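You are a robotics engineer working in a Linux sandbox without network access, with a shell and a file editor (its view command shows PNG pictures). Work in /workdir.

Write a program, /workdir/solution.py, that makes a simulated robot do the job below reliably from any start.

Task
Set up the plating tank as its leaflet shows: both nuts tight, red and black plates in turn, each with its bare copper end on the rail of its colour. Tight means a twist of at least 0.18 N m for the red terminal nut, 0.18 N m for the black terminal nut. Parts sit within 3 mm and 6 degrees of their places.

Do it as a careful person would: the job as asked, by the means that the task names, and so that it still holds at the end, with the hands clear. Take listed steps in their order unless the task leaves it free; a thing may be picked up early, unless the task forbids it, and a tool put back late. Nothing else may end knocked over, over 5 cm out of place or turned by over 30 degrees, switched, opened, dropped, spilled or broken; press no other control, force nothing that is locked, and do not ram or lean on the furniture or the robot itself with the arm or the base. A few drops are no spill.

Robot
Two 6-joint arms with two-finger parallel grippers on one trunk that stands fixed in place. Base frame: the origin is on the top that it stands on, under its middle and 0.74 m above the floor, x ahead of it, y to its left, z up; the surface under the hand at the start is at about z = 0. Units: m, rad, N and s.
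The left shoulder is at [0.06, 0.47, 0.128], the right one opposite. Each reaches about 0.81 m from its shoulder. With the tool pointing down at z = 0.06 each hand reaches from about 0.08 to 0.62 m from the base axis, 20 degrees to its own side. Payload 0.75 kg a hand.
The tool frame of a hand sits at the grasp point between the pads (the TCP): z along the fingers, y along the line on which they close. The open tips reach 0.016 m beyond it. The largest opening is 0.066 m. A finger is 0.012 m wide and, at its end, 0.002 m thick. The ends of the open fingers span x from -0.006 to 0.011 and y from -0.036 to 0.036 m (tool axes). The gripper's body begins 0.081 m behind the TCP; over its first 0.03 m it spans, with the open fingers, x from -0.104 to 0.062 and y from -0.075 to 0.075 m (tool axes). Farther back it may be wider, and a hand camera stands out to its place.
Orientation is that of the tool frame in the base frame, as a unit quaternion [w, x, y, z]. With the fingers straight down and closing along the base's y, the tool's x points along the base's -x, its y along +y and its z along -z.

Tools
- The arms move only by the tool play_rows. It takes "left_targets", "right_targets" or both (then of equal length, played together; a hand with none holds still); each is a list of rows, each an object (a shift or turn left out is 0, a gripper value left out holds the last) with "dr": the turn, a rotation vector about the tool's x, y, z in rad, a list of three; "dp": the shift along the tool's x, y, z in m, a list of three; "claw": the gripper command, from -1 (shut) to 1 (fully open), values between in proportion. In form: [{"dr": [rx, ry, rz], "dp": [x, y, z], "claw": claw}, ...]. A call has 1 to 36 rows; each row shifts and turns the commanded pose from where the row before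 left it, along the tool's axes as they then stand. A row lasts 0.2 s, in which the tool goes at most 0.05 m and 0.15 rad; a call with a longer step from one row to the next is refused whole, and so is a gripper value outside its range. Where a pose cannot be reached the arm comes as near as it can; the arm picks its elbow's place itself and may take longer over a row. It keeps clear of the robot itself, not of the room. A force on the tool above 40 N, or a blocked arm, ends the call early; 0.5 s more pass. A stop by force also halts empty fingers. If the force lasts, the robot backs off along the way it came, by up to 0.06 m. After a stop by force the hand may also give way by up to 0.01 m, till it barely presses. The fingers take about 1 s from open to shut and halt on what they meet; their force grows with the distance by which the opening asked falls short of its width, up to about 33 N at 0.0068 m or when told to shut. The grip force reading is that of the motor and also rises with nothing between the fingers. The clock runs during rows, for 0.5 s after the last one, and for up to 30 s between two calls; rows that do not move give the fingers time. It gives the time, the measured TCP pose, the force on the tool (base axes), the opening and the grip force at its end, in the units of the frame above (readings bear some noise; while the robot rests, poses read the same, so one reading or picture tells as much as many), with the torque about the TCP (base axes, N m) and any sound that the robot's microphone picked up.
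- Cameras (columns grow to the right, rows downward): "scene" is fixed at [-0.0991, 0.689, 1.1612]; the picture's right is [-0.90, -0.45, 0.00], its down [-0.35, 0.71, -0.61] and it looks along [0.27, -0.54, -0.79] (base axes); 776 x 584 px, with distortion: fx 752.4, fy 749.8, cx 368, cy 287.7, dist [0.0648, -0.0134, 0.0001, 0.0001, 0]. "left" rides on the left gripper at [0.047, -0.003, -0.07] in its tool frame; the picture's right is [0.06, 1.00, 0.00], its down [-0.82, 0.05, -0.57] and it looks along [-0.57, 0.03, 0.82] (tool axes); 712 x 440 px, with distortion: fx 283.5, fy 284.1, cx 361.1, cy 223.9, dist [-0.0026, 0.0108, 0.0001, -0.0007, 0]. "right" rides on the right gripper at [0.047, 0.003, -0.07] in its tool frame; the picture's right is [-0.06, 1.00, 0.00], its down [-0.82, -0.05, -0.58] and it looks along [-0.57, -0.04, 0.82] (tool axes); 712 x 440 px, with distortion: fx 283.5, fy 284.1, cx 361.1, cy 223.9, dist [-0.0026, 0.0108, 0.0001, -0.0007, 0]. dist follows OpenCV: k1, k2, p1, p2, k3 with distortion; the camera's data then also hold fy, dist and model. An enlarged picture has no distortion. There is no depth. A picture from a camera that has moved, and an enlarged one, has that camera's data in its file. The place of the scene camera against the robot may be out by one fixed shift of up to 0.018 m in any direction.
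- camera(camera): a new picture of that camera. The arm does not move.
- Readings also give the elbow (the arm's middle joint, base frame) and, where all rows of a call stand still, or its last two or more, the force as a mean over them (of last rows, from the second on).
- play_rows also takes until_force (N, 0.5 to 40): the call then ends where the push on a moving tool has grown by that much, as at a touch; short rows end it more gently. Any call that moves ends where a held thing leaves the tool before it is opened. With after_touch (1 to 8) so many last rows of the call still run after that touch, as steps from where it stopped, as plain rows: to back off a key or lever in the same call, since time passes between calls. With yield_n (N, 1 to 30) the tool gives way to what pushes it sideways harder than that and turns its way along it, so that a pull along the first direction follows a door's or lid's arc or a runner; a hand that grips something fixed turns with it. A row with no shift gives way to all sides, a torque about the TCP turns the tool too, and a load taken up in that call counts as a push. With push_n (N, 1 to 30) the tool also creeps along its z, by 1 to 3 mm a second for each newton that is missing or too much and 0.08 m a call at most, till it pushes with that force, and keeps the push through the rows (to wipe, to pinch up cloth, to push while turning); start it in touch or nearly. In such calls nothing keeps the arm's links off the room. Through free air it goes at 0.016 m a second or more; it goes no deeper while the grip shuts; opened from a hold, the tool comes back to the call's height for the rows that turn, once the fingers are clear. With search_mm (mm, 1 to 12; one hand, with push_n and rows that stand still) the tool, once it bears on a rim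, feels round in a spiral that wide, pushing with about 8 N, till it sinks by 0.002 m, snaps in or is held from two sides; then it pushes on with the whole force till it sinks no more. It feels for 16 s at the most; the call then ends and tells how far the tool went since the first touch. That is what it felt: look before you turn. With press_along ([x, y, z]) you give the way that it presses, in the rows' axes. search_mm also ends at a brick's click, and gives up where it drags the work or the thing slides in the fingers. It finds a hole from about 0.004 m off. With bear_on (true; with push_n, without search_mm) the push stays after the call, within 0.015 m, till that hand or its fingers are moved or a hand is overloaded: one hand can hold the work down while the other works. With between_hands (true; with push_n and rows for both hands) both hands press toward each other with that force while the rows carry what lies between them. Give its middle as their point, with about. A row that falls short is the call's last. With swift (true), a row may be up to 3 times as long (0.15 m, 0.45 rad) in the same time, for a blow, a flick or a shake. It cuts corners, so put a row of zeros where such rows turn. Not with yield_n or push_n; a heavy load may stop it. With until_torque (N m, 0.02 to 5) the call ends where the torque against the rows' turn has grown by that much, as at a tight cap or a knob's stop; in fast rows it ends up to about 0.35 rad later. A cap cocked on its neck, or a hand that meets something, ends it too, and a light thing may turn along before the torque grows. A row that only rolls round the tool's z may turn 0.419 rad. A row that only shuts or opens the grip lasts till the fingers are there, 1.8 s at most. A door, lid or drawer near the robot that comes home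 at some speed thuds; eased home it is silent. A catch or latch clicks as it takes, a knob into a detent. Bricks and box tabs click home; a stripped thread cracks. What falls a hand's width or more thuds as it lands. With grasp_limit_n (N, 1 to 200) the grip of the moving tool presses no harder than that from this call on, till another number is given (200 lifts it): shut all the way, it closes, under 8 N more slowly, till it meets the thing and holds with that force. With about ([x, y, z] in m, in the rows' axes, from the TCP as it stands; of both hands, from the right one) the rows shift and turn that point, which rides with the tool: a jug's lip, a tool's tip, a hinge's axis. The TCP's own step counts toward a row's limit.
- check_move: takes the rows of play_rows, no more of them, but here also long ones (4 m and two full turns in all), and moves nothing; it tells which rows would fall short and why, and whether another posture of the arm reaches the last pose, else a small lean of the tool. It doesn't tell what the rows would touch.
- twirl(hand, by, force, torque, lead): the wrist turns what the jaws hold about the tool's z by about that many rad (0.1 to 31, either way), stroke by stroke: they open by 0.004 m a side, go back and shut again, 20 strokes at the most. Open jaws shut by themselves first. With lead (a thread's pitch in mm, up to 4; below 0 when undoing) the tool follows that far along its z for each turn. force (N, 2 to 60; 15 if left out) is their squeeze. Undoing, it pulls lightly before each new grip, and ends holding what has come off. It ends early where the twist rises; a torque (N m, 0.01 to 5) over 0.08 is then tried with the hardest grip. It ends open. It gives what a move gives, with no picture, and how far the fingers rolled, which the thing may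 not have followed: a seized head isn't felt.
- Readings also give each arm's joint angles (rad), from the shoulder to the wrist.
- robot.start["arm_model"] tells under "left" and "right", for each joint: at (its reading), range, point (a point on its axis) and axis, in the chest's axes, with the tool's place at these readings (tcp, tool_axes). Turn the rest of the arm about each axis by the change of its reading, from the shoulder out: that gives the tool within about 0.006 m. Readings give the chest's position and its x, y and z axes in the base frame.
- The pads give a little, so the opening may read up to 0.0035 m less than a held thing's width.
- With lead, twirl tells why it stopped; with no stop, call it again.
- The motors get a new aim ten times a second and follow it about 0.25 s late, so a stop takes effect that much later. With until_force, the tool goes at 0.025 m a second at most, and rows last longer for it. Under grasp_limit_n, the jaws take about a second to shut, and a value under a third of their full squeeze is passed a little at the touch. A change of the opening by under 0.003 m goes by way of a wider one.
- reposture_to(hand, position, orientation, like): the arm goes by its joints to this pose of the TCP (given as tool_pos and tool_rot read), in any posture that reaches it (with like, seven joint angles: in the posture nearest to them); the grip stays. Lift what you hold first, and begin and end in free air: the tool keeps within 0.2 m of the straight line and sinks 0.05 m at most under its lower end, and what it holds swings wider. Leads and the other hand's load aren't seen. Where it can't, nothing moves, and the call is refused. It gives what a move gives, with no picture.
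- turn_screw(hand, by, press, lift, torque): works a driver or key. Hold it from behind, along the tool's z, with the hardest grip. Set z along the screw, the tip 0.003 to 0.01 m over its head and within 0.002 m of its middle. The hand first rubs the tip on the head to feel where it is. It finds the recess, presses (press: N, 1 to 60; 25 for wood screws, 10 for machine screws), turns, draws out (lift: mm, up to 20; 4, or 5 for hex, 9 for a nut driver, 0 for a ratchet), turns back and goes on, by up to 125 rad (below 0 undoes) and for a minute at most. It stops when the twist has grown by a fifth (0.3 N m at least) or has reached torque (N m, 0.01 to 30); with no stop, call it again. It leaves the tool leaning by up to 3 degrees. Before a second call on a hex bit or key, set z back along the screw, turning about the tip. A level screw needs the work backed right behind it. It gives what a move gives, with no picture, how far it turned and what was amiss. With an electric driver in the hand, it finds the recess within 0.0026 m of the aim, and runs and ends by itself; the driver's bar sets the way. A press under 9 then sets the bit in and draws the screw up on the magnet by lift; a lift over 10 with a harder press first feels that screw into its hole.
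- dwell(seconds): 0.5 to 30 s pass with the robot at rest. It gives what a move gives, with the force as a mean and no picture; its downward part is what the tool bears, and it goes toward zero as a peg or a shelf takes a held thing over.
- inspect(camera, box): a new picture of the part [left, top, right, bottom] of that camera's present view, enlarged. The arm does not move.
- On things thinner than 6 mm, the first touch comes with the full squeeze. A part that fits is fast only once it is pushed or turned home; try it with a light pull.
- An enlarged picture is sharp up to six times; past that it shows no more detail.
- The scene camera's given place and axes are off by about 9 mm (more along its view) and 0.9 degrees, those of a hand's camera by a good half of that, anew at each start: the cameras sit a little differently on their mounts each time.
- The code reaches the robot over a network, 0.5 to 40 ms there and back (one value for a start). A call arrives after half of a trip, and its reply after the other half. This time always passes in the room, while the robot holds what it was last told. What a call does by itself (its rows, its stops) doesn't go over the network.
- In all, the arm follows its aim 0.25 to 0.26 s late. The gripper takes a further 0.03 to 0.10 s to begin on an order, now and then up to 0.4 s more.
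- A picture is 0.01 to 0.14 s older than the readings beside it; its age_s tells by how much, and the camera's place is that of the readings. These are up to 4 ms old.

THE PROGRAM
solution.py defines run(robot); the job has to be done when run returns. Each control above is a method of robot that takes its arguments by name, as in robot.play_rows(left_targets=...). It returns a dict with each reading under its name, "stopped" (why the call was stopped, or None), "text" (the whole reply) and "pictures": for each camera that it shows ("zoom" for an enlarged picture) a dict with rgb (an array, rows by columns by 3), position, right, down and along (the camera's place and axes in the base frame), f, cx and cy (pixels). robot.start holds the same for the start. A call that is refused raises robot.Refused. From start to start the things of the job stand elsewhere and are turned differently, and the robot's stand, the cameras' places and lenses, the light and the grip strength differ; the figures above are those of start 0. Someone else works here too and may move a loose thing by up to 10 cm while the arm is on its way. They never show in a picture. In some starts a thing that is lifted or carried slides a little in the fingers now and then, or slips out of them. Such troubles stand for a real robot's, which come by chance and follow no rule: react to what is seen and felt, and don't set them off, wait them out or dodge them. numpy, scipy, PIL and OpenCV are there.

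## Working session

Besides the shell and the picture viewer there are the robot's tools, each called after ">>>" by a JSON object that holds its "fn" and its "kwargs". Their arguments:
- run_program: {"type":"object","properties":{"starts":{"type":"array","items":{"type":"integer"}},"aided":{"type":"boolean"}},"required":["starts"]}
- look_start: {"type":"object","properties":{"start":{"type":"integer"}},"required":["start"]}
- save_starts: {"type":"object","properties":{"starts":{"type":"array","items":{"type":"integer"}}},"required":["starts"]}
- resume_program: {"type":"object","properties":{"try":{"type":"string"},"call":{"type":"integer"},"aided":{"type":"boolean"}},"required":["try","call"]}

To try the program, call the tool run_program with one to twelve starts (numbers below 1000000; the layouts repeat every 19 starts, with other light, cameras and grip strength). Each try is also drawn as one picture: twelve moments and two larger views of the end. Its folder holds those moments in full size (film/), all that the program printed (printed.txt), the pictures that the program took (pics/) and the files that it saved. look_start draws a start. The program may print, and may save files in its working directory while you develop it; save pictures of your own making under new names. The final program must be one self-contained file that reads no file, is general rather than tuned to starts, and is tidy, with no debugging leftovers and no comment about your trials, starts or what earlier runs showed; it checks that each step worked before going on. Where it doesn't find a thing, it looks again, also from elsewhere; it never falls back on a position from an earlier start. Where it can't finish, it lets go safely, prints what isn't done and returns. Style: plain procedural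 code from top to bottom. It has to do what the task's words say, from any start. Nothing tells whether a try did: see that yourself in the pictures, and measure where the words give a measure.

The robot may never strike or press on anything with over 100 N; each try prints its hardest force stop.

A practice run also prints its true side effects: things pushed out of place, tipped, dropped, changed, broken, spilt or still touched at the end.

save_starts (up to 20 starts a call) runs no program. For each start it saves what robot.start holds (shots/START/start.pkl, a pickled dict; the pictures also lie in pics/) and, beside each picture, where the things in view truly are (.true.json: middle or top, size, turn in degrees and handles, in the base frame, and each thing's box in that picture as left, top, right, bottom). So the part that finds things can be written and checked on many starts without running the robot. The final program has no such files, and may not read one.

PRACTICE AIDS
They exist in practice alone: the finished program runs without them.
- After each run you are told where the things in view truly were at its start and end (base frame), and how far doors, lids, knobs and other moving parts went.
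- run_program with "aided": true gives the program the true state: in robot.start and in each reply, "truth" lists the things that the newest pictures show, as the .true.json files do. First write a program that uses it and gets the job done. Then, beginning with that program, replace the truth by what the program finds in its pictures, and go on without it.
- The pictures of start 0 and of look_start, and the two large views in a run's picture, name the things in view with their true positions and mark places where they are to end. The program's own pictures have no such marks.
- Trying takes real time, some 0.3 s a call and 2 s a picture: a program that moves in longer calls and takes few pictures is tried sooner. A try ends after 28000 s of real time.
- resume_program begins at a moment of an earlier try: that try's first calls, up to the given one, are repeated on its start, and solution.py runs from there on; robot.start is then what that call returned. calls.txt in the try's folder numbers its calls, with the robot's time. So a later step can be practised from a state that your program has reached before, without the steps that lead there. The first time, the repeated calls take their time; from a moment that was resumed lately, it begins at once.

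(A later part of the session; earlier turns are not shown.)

View /workdir/v/ov0.png

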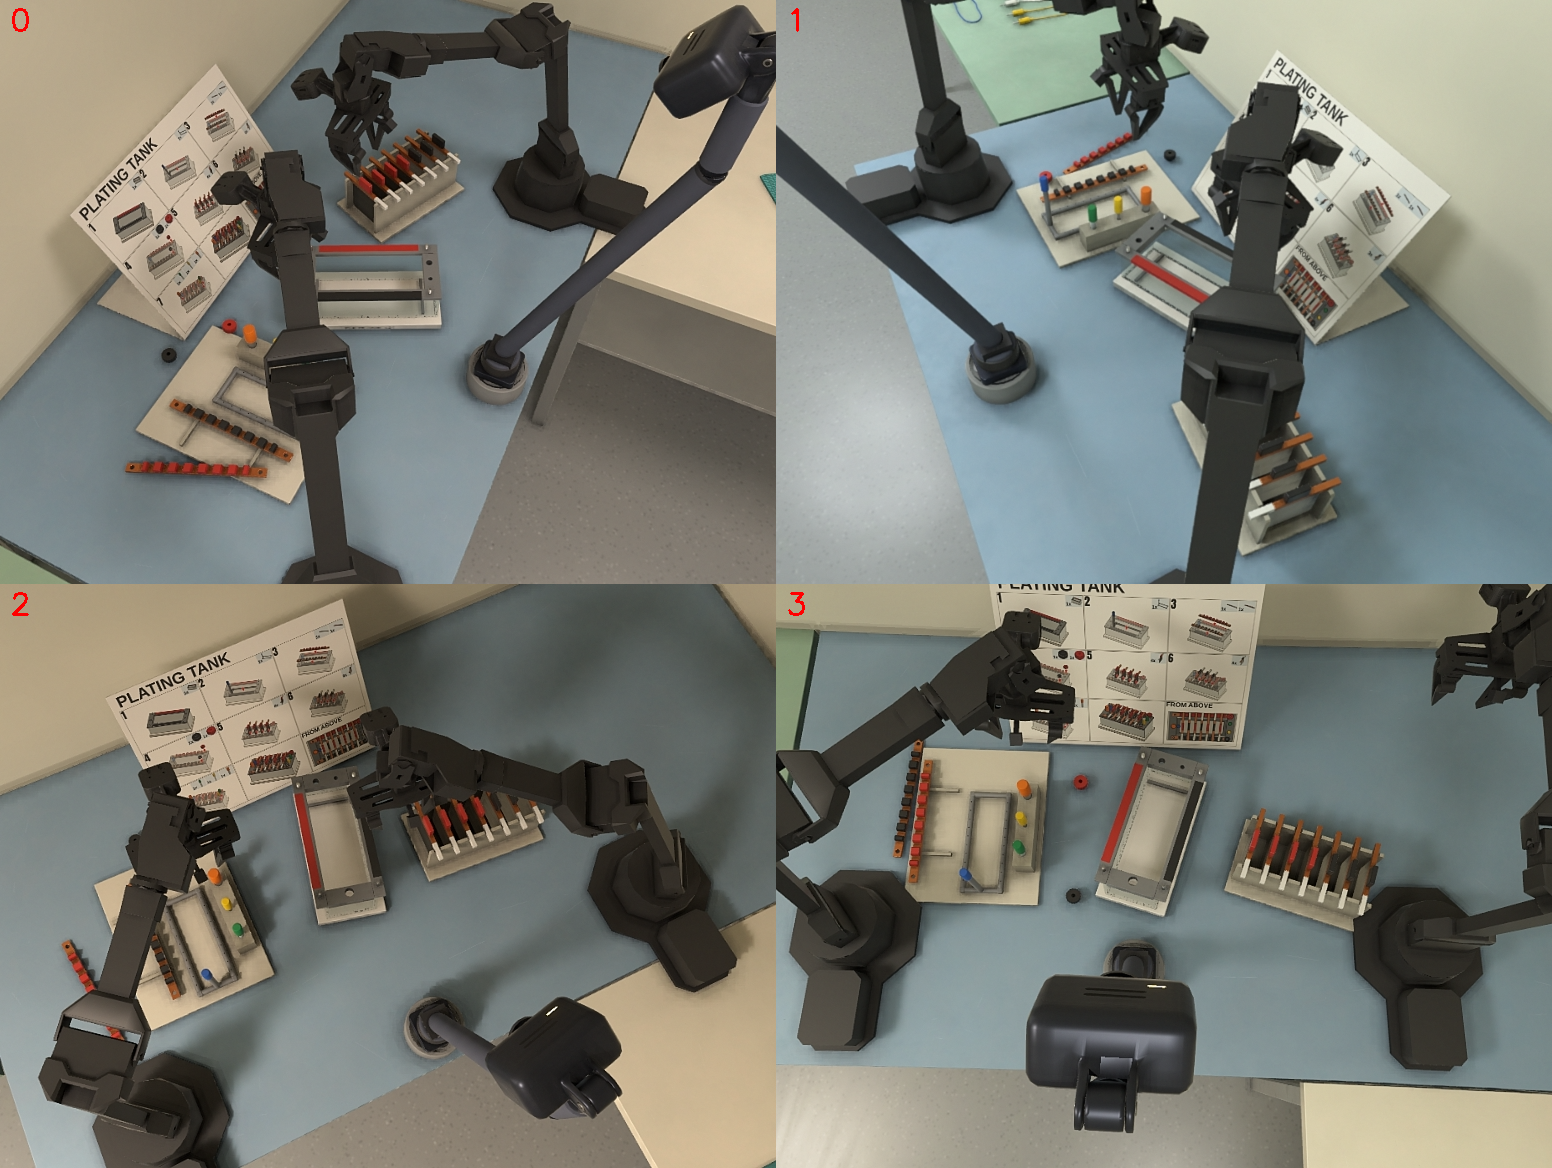

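View /workdir/v/ov1.png

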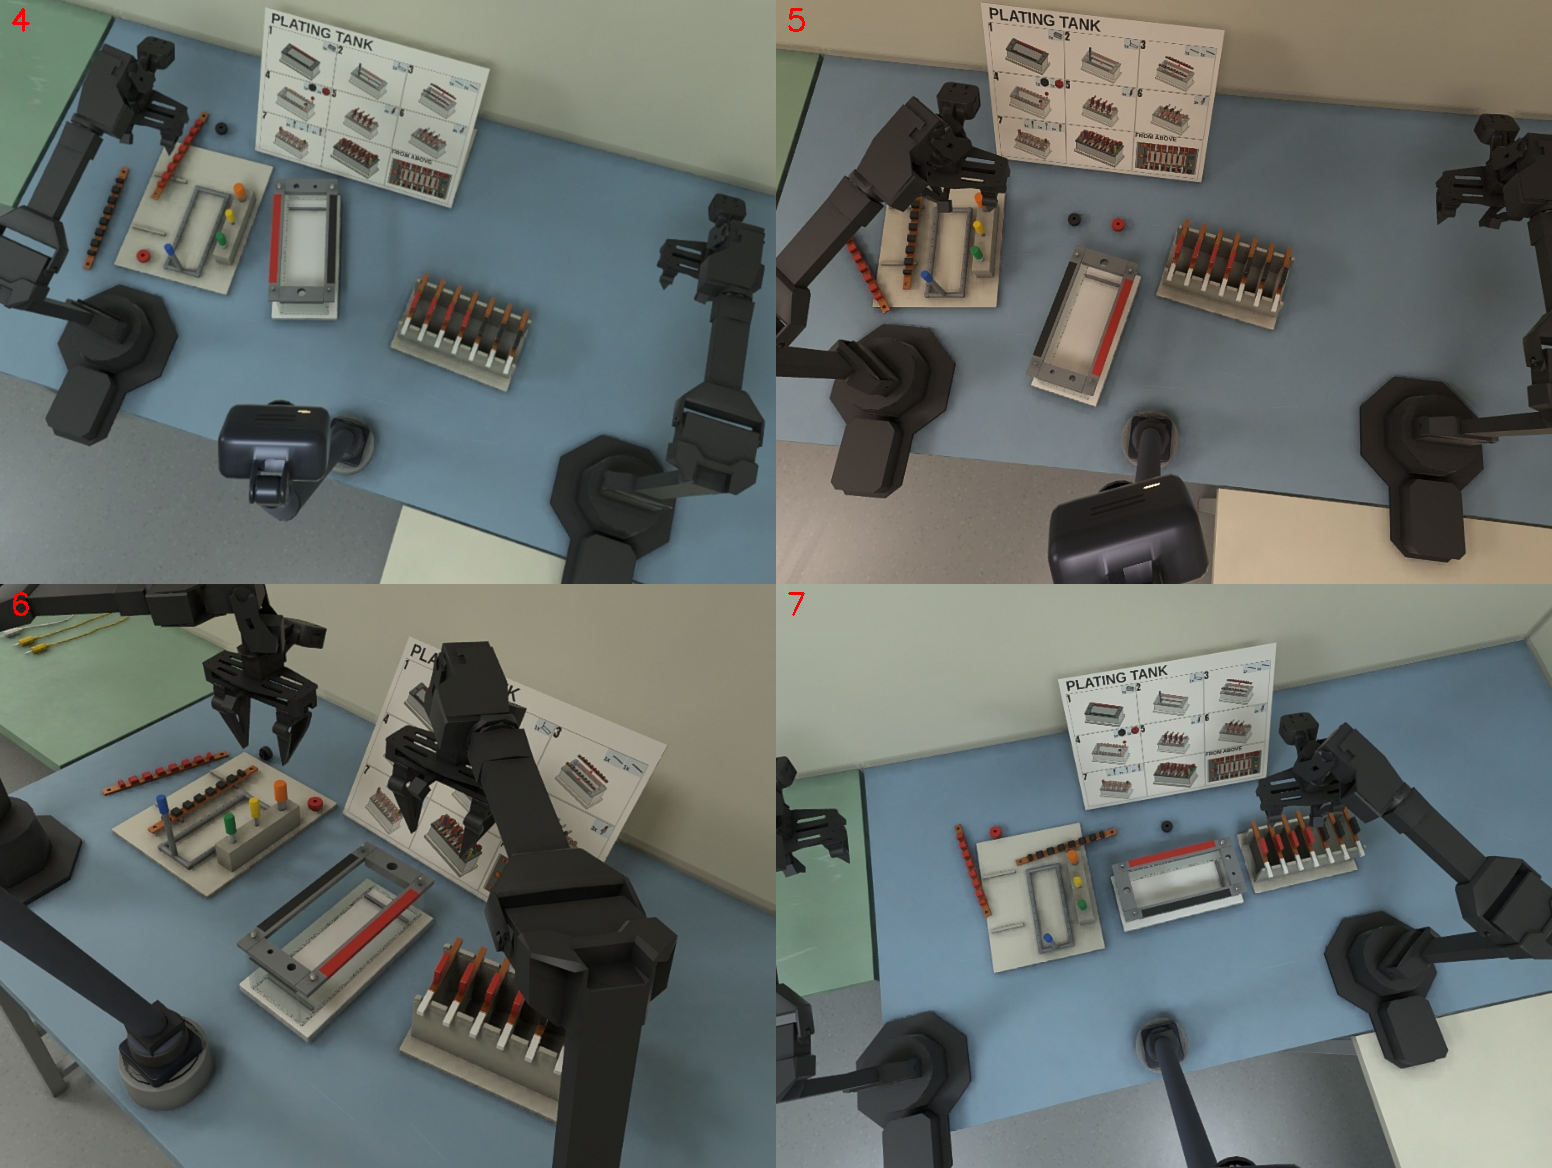

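View /workdir/v/ov2.png

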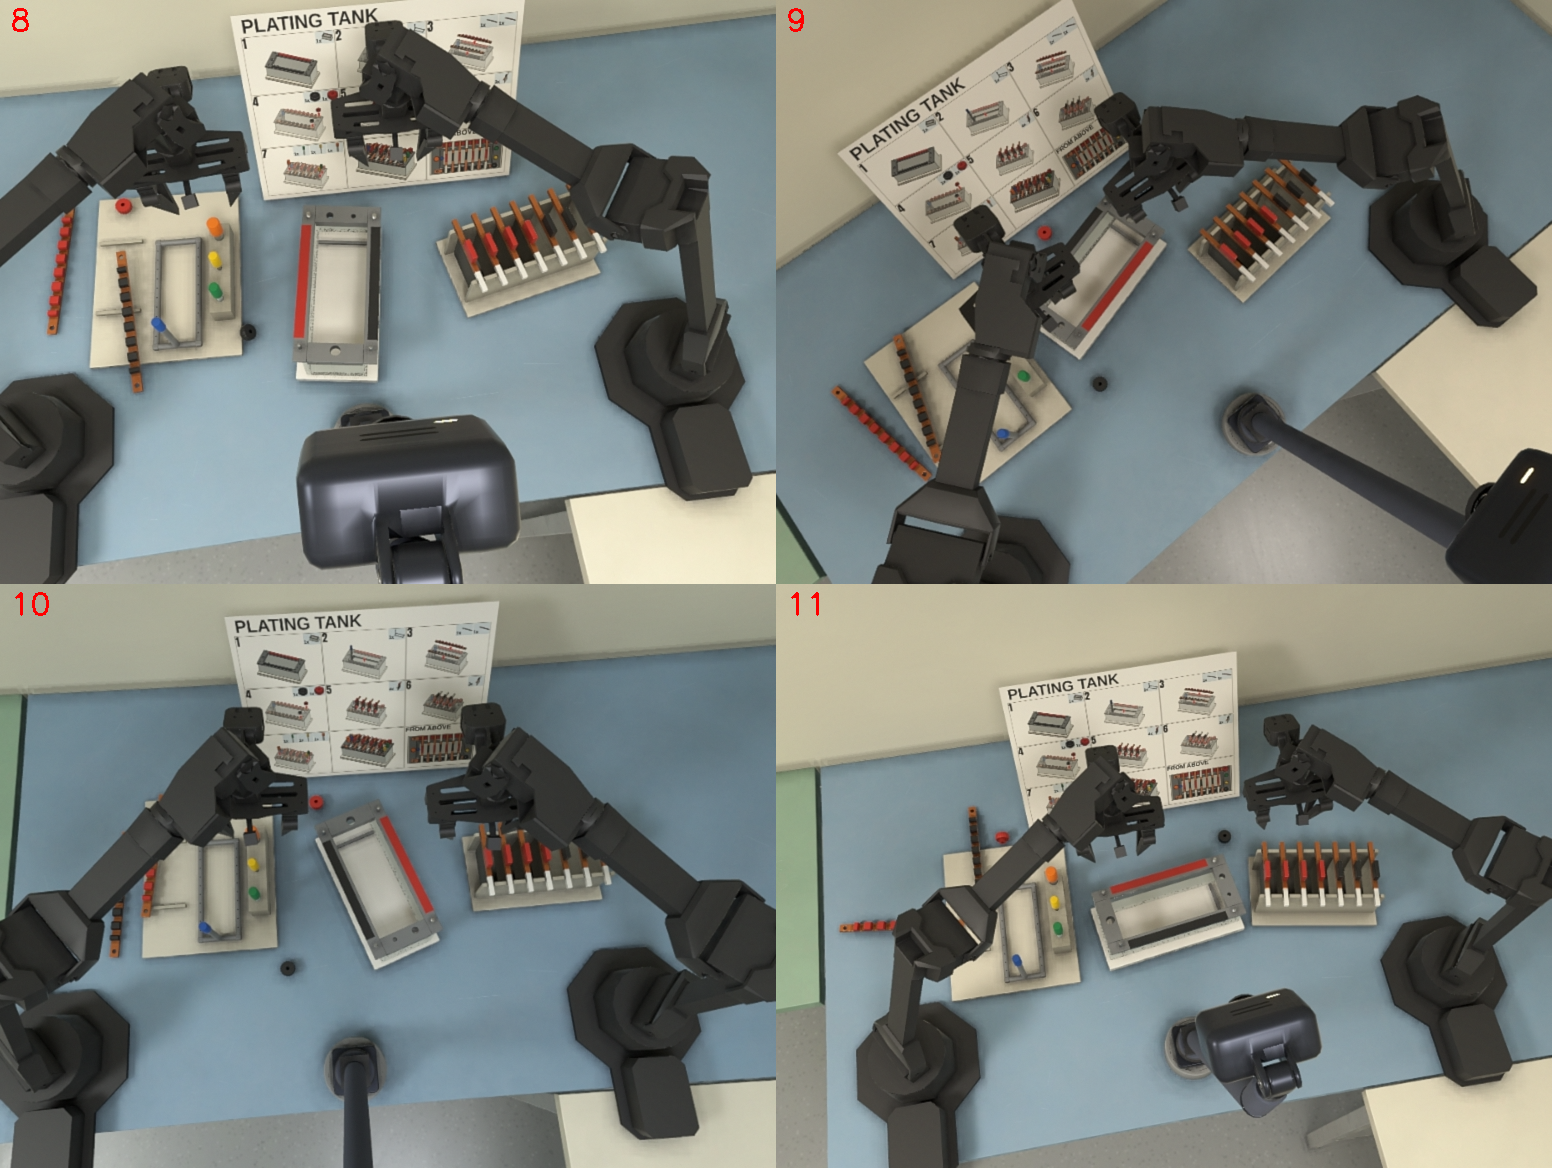

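View /workdir/v/ov3.png

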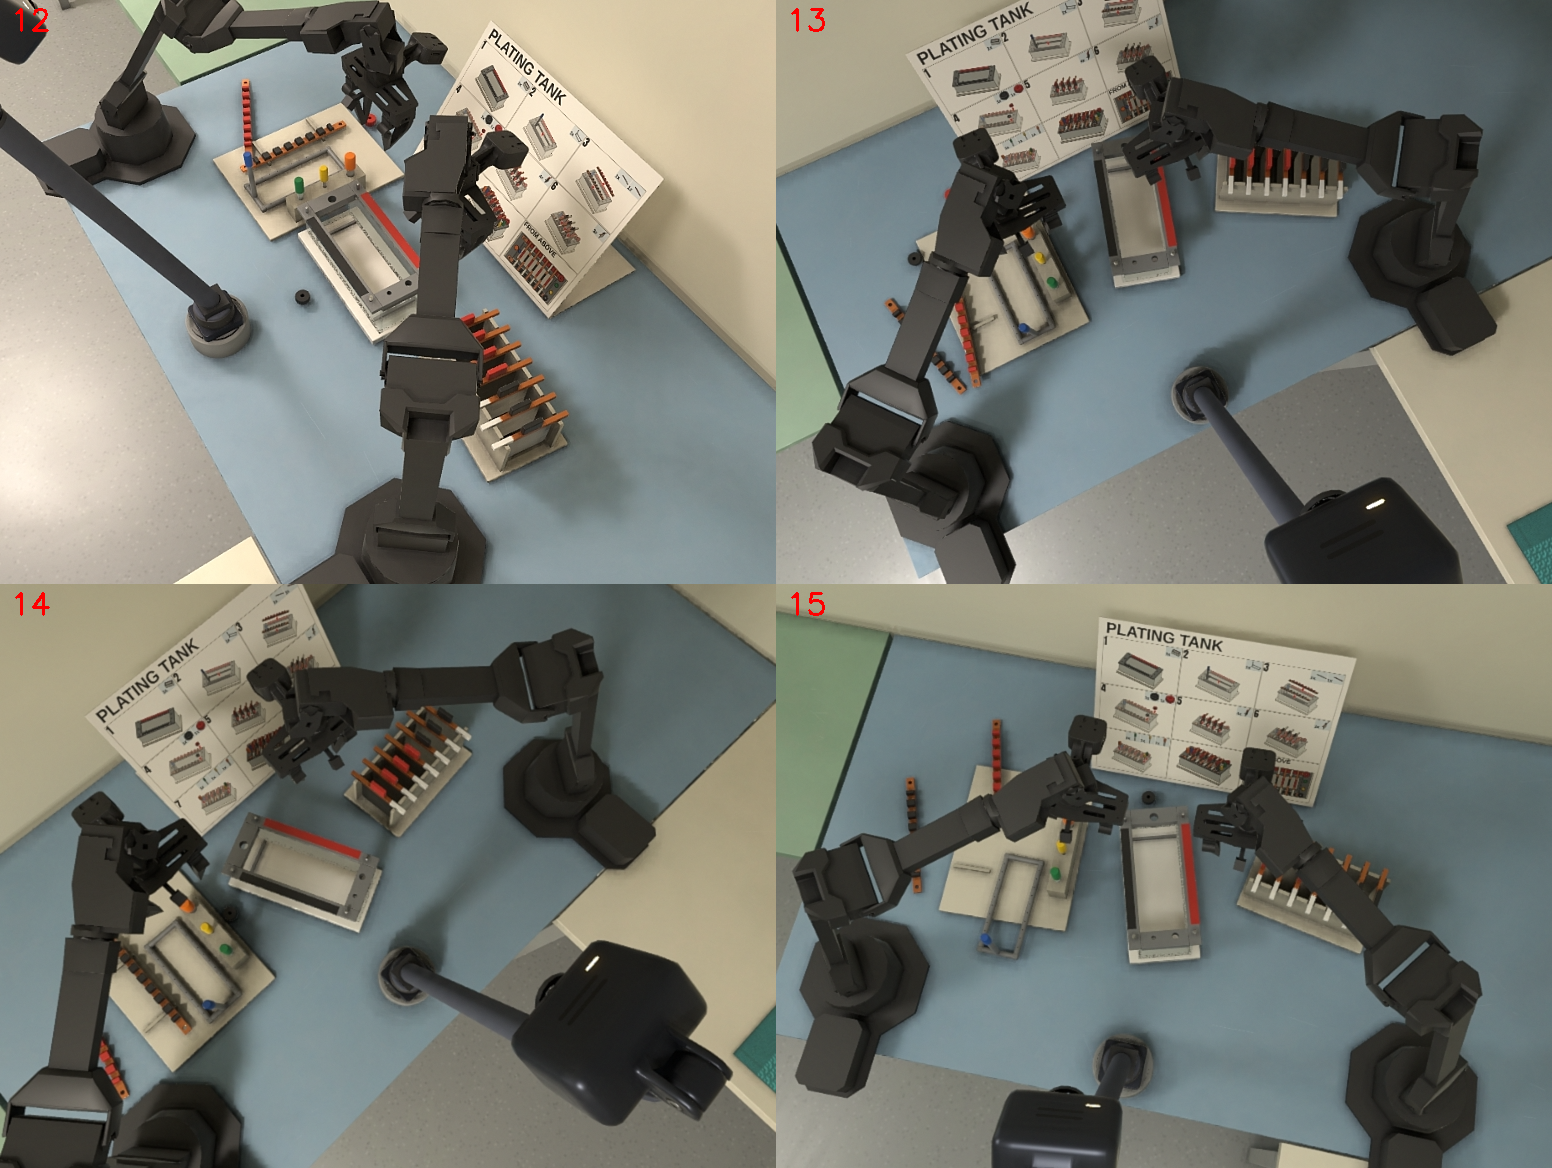

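View /workdir/v/ov4.png

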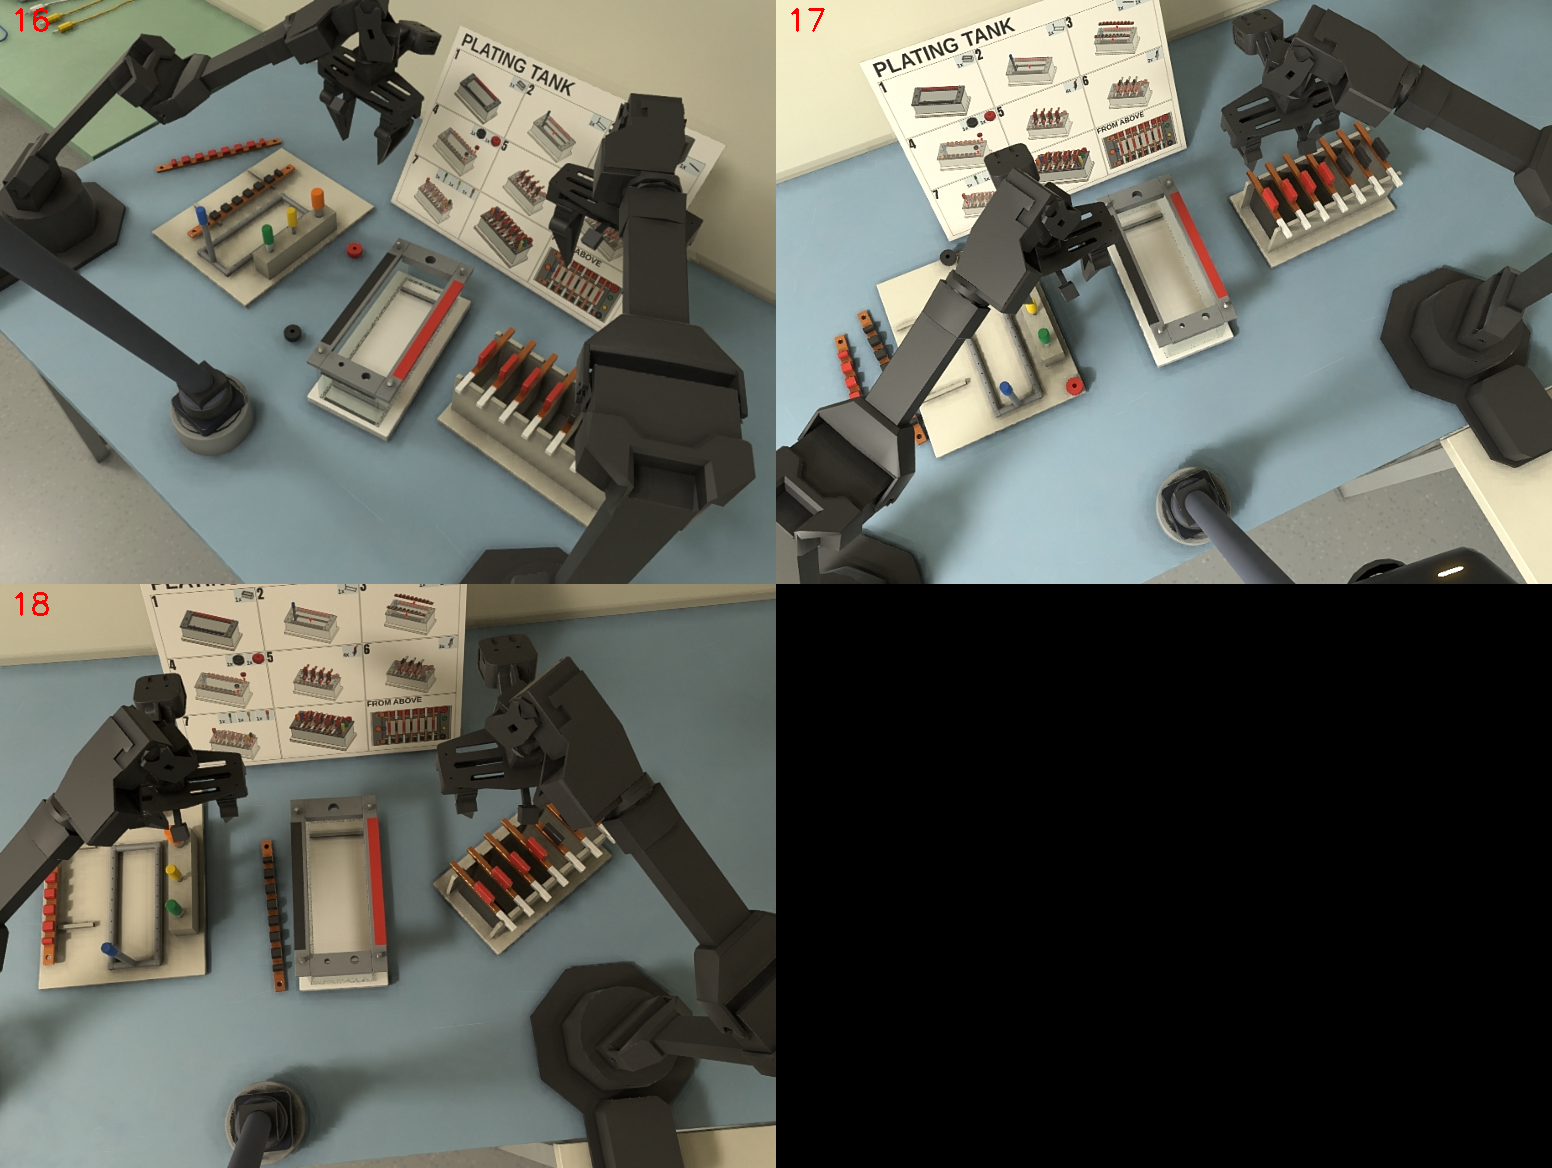

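```bash
cd /workdir; cat > solution.py <<'EOF'
import numpy as np, cv2, pickle
def run(robot):
    boxes = {'all':[215,0,505,195]}
    for r in range(3):
        for c in range(3):
            x=228+c*88+r*4; y=[40,98,140][r]-c*4
            boxes[f'p{r}{c}']=[x-8,y-12,x+102,y+70]
    for n,b in boxes.items():
        r=robot.inspect(camera='scene',box=b)
        z=r['pictures']['zoom']
        print(n,b,z['rgb'].shape,{k:v for k,v in z.items() if k!='rgb'})
    print(r['text'])
    print(dir(robot))
EOF
```

```text
(no output)
```

>>> {"fn": "run_program", "kwargs": {"starts": [10], "aided": true}}

```text
start 10: the program ran to its end; ended at 0 s after 10 calls; force stops 0; side effects: none; picture: runs/003_start10/film.png
truly, at the start (base frame, m): plating tank middle [0.3, -0.059, 0.054], turned -160.0 degrees; air sparger middle [0.319, 0.217, 0.069], turned 0.0 degrees; red bus rail middle [0.392, 0.328, 0.023], turned 173.0 degrees; black bus rail middle [0.33, 0.391, 0.007], turned 176.0 degrees; anode plate middle [0.318, -0.244, 0.062], turned -89.0 degrees; cathode plate middle [0.32, -0.372, 0.062], turned -89.0 degrees; anode plate middle [0.318, -0.276, 0.062], turned -89.0 degrees; cathode plate middle [0.321, -0.404, 0.062], turned -89.0 degrees; anode plate middle [0.319, -0.308, 0.062], turned -89.0 degrees; cathode plate middle [0.321, -0.436, 0.062], turned -89.0 degrees; anode plate middle [0.319, -0.34, 0.062], turned -89.0 degrees; immersion heater middle [0.395, 0.145, 0.053], turned -90.0 degrees; stem thermometer middle [0.34, 0.145, 0.053], turned -90.0 degrees; reference probe middle [0.29, 0.145, 0.053], turned -90.0 degrees; red terminal nut middle [0.473, 0.038, 0.009], turned -89.0 degrees; black terminal nut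 middle [0.171, 0.103, 0.009], turned -15.0 degrees
truly, at the end (base frame, m): plating tank middle [0.3, -0.059, 0.054], turned -160.0 degrees; air sparger middle [0.319, 0.217, 0.069], turned 0.0 degrees; red bus rail middle [0.392, 0.328, 0.023], turned 173.0 degrees; black bus rail middle [0.33, 0.391, 0.007], turned 176.0 degrees; anode plate middle [0.318, -0.244, 0.062], turned -89.0 degrees; cathode plate middle [0.32, -0.372, 0.062], turned -89.0 degrees; anode plate middle [0.318, -0.276, 0.062], turned -89.0 degrees; cathode plate middle [0.321, -0.404, 0.062], turned -89.0 degrees; anode plate middle [0.319, -0.308, 0.062], turned -89.0 degrees; cathode plate middle [0.321, -0.436, 0.062], turned -89.0 degrees; anode plate middle [0.319, -0.34, 0.062], turned -89.0 degrees; immersion heater middle [0.395, 0.145, 0.053], turned -90.0 degrees; stem thermometer middle [0.34, 0.145, 0.053], turned -90.0 degrees; reference probe middle [0.29, 0.145, 0.053], turned -90.0 degrees; red terminal nut middle [0.473, 0.038, 0.009], turned -89.0 degrees; black terminal nut middle [0.171, 0.103, 0.009], turned -15.0 degrees
: 4300.9, 'cx': 423.1, 'cy': 1863.1, 'age_s': 0.04}
p02 [396, 20, 506, 102] (584, 776, 3) {'position': array([ 0.03  , -0.01  ,  1.0602]), 'right': array([-0.0771, -0.997 ,  0.    ]), 'down': array([-0.9582,  0.0741, -0.2763]), 'along': array([ 0.2755, -0.0213, -0.9611]), 'f': 4310.6, 'cx': -196.6, 'cy': 1892.5, 'age_s': 0.037}
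p10 [224, 86, 334, 168] (584, 776, 3) {'position': array([ 0.03  , -0.01  ,  1.0602]), 'right': array([-0.0771, -0.997 ,  0.    ]), 'down': array([-0.9582,  0.0741, -0.2763]), 'along': array([ 0.2755, -0.0213, -0.9611]), 'f': 4297.7, 'cx': 1015.2, 'cy': 1427.8, 'age_s': 0.044}
p11 [312, 82, 422, 164] (584, 776, 3) {'position': array([ 0.03  , -0.01  ,  1.0602]), 'right': array([-0.0771, -0.997 ,  0.    ]), 'down': array([-0.9582,  0.0741, -0.2763]), 'along': array([ 0.2755, -0.0213, -0.9611]), 'f': 4287.9, 'cx': 395.0, 'cy': 1454.5, 'age_s': 0.04}
p12 [400, 78, 510, 160] (584, 776, 3) {'position': array([ 0.03  , -0.01  ,  1.0602]), 'right': array([-0.0771, -0.997 ,  0.    ]), 'down': array([-0.9582,  0.0741, -0.2763]), 'along': array([ 0.2755, -0.0213, -0.9611]), 'f': 4300.9, 'cx': -225.5, 'cy': 1484.7, 'age_s': 0.024}
p20 [228, 128, 338, 210] (584, 776, 3) {'position': array([ 0.03  , -0.01  ,  1.0602]), 'right': array([-0.0771, -0.997 ,  0.    ]), 'down': array([-0.9582,  0.0741, -0.2763]), 'along': array([ 0.2755, -0.0213, -0.9611]), 'f': 4294.4, 'cx': 987.5, 'cy': 1132.2, 'age_s': 0.021}
p21 [316, 124, 426, 206] (584, 776, 3) {'position': array([ 0.03  , -0.01  ,  1.0602]), 'right': array([-0.0771, -0.997 ,  0.    ]), 'down': array([-0.9582,  0.0741, -0.2763]), 'along': array([ 0.2755, -0.0213, -0.9611]), 'f': 4281.5, 'cx': 366.9, 'cy': 1158.3, 'age_s': 0.018}
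p22 [404, 120, 514, 202] (584, 776, 3) {'position': array([ 0.03  , -0.01  ,  1.0602]), 'right': array([-0.0771, -0.997 ,  0.    ]), 'down': array([-0.9582,  0.0741, -0.2763]), 'along': array([ 0.2755, -0.0213, -0.9611]), 'f': 4297.7, 'cx': -254.1, 'cy': 1188.8, 'age_s': 0.024}
7.09 times; it has an f, cx and cy of its own
['Refused', '__class__', '__delattr__', '__dict__', '__dir__', '__doc__', '__eq__', '__firstlineno__', '__format__', '__ge__', '__getattr__', '__getattribute__', '__getstate__', '__gt__', '__hash__', '__init__', '__init_subclass__', '__le__', '__lt__', '__module__', '__ne__', '__new__', '__reduce__', '__reduce_ex__', '__repr__', '__setattr__', '__sizeof__', '__static_attributes__', '__str__', '__subclasshook__', '__weakref__', '_answer', '_n', 'start']
```

```bash
cd /workdir; ls -R runs/003_start10 | head -50; cat runs/003_start10/calls.txt; cat > solution.py <<'EOF'
import numpy as np, cv2, pickle
def run(robot):
    boxes = {}
    for r in range(3):
        for c in range(3):
            x=[212,222,226][r]+c*[77,72,68][r]; y=[30,76,116][r]+c*7
            boxes[f'p{r}{c}']=[x-8,y-10,x+88,y+62]
    boxes['tank']=[215,240,435,410]
    boxes['rack']=[370,205,540,335]
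    boxes['tray']=[60,180,250,325]
    for n,b in boxes.items():
        r=robot.inspect(camera='scene',box=b)
EOF
```

```text
runs/003_start10:
calls.txt
film
film.png
pics
printed.txt
solution.py

runs/003_start10/film:
00_0s.png
01_0s.png
02_0s.png
03_0s.png
04_0s.png
05_0s.png
06_0s.png
07_0s.png
08_0s.png
09_0s.png
10_0s.png
11_0s.png

runs/003_start10/pics:
000_left.json
000_left.png
000_right.json
000_right.png
000_scene.json
000_scene.png
001_zoom.json
001_zoom.png
002_zoom.json
002_zoom.png
003_zoom.json
003_zoom.png
004_zoom.json
004_zoom.png
005_zoom.json
005_zoom.png
006_zoom.json
006_zoom.png
007_zoom.json
007_zoom.png
008_zoom.json
008_zoom.png
009_zoom.json
009_zoom.png
010_zoom.json
010_zoom.png
1 0.1 s inspect
2 0.1 s inspect
3 0.1 s inspect
4 0.2 s inspect
5 0.2 s inspect
6 0.2 s inspect
7 0.3 s inspect
8 0.3 s inspect
9 0.3 s inspect
10 0.4 s inspect
```

>>> {"fn": "run_program", "kwargs": {"starts": [5], "aided": true}}

```text
start 5: the program ran to its end; ended at 0 s after 12 calls; force stops 0; side effects: none; picture: runs/004_start5/film.png
truly, at the start (base frame, m): plating tank middle [0.19, 0.135, 0.054], turned 168.0 degrees; air sparger middle [0.315, 0.421, 0.069], turned 6.0 degrees; red bus rail middle [0.274, 0.581, 0.012], turned -142.0 degrees; black bus rail middle [0.343, 0.494, 0.023], turned 6.0 degrees; anode plate middle [0.337, -0.017, 0.062], turned -101.0 degrees; cathode plate middle [0.311, -0.142, 0.062], turned -101.0 degrees; anode plate middle [0.33, -0.048, 0.062], turned -101.0 degrees; cathode plate middle [0.305, -0.174, 0.062], turned -101.0 degrees; anode plate middle [0.324, -0.08, 0.062], turned -101.0 degrees; cathode plate middle [0.299, -0.205, 0.062], turned -101.0 degrees; anode plate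 middle [0.318, -0.111, 0.062], turned -101.0 degrees; immersion heater middle [0.398, 0.357, 0.053], turned -84.0 degrees; stem thermometer middle [0.343, 0.351, 0.053], turned -84.0 degrees; reference probe middle [0.293, 0.346, 0.053], turned -84.0 degrees; red terminal nut middle [0.407, 0.104, 0.009], turned 164.0 degrees; black terminal nut middle [0.409, 0.192, 0.009], turned 142.0 degrees
truly, at the end (base frame, m): plating tank middle [0.19, 0.135, 0.054], turned 168.0 degrees; air sparger middle [0.315, 0.421, 0.069], turned 6.0 degrees; red bus rail middle [0.274, 0.581, 0.012], turned -142.0 degrees; black bus rail middle [0.343, 0.494, 0.023], turned 6.0 degrees; anode plate middle [0.337, -0.017, 0.062], turned -101.0 degrees; cathode plate middle [0.311, -0.142, 0.062], turned -101.0 degrees; anode plate middle [0.33, -0.048, 0.062], turned -101.0 degrees; cathode plate middle [0.305, -0.174, 0.062], turned -101.0 degrees; anode plate middle [0.324, -0.08, 0.062], turned -101.0 degrees; cathode plate middle [0.299, -0.205, 0.062], turned -101.0 degrees; anode plate middle [0.318, -0.111, 0.062], turned -101.0 degrees; immersion heater middle [0.398, 0.357, 0.053], turned -84.0 degrees; stem thermometer middle [0.343, 0.351, 0.053], turned -84.0 degrees; reference probe middle [0.293, 0.346, 0.053], turned -84.0 degrees; red terminal nut middle [0.407, 0.104, 0.009], turned 164.0 degrees; black terminal nut middle [0.409, 0.192, 0.009], turned 142.0 degrees
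```

```bash
cd /workdir; cat > mont.py <<'EOF'
import cv2,sys,numpy as np
# usage: mont.py out cols width files...
out,cols,w=sys.argv[1],int(sys.argv[2]),int(sys.argv[3]); fs=sys.argv[4:]
ims=[]
for f in fs:
    im=cv2.imread(f); h=int(im.shape[0]*w/im.shape[1]); im=cv2.resize(im,(w,h),interpolation=cv2.INTER_AREA if w<im.shape[1] else cv2.INTER_CUBIC)
    cv2.putText(im,f.split('/')[-1][:-4],(4,14),0,0.45,(0,255,255),1); ims.append(im)
H=max(i.shape[0] for i in ims)
ims=[np.pad(i,((0,H-i.shape[0]),(0,0),(0,0))) for i in ims]
while len(ims)%cols: ims.append(np.zeros_like(ims[0]))
cv2.imwrite(out,np.vstack([np.hstack(ims[i:i+cols]) for i in range(0,len(ims),cols)]))
EOF
P=runs/004_start5/pics; python3 mont.py v/a.png 3 640 $P/00[1-9]_zoom.png; python3 mont.py v/b.png 2 776 $P/01*_zoom.png
```

```text
(no output)
```

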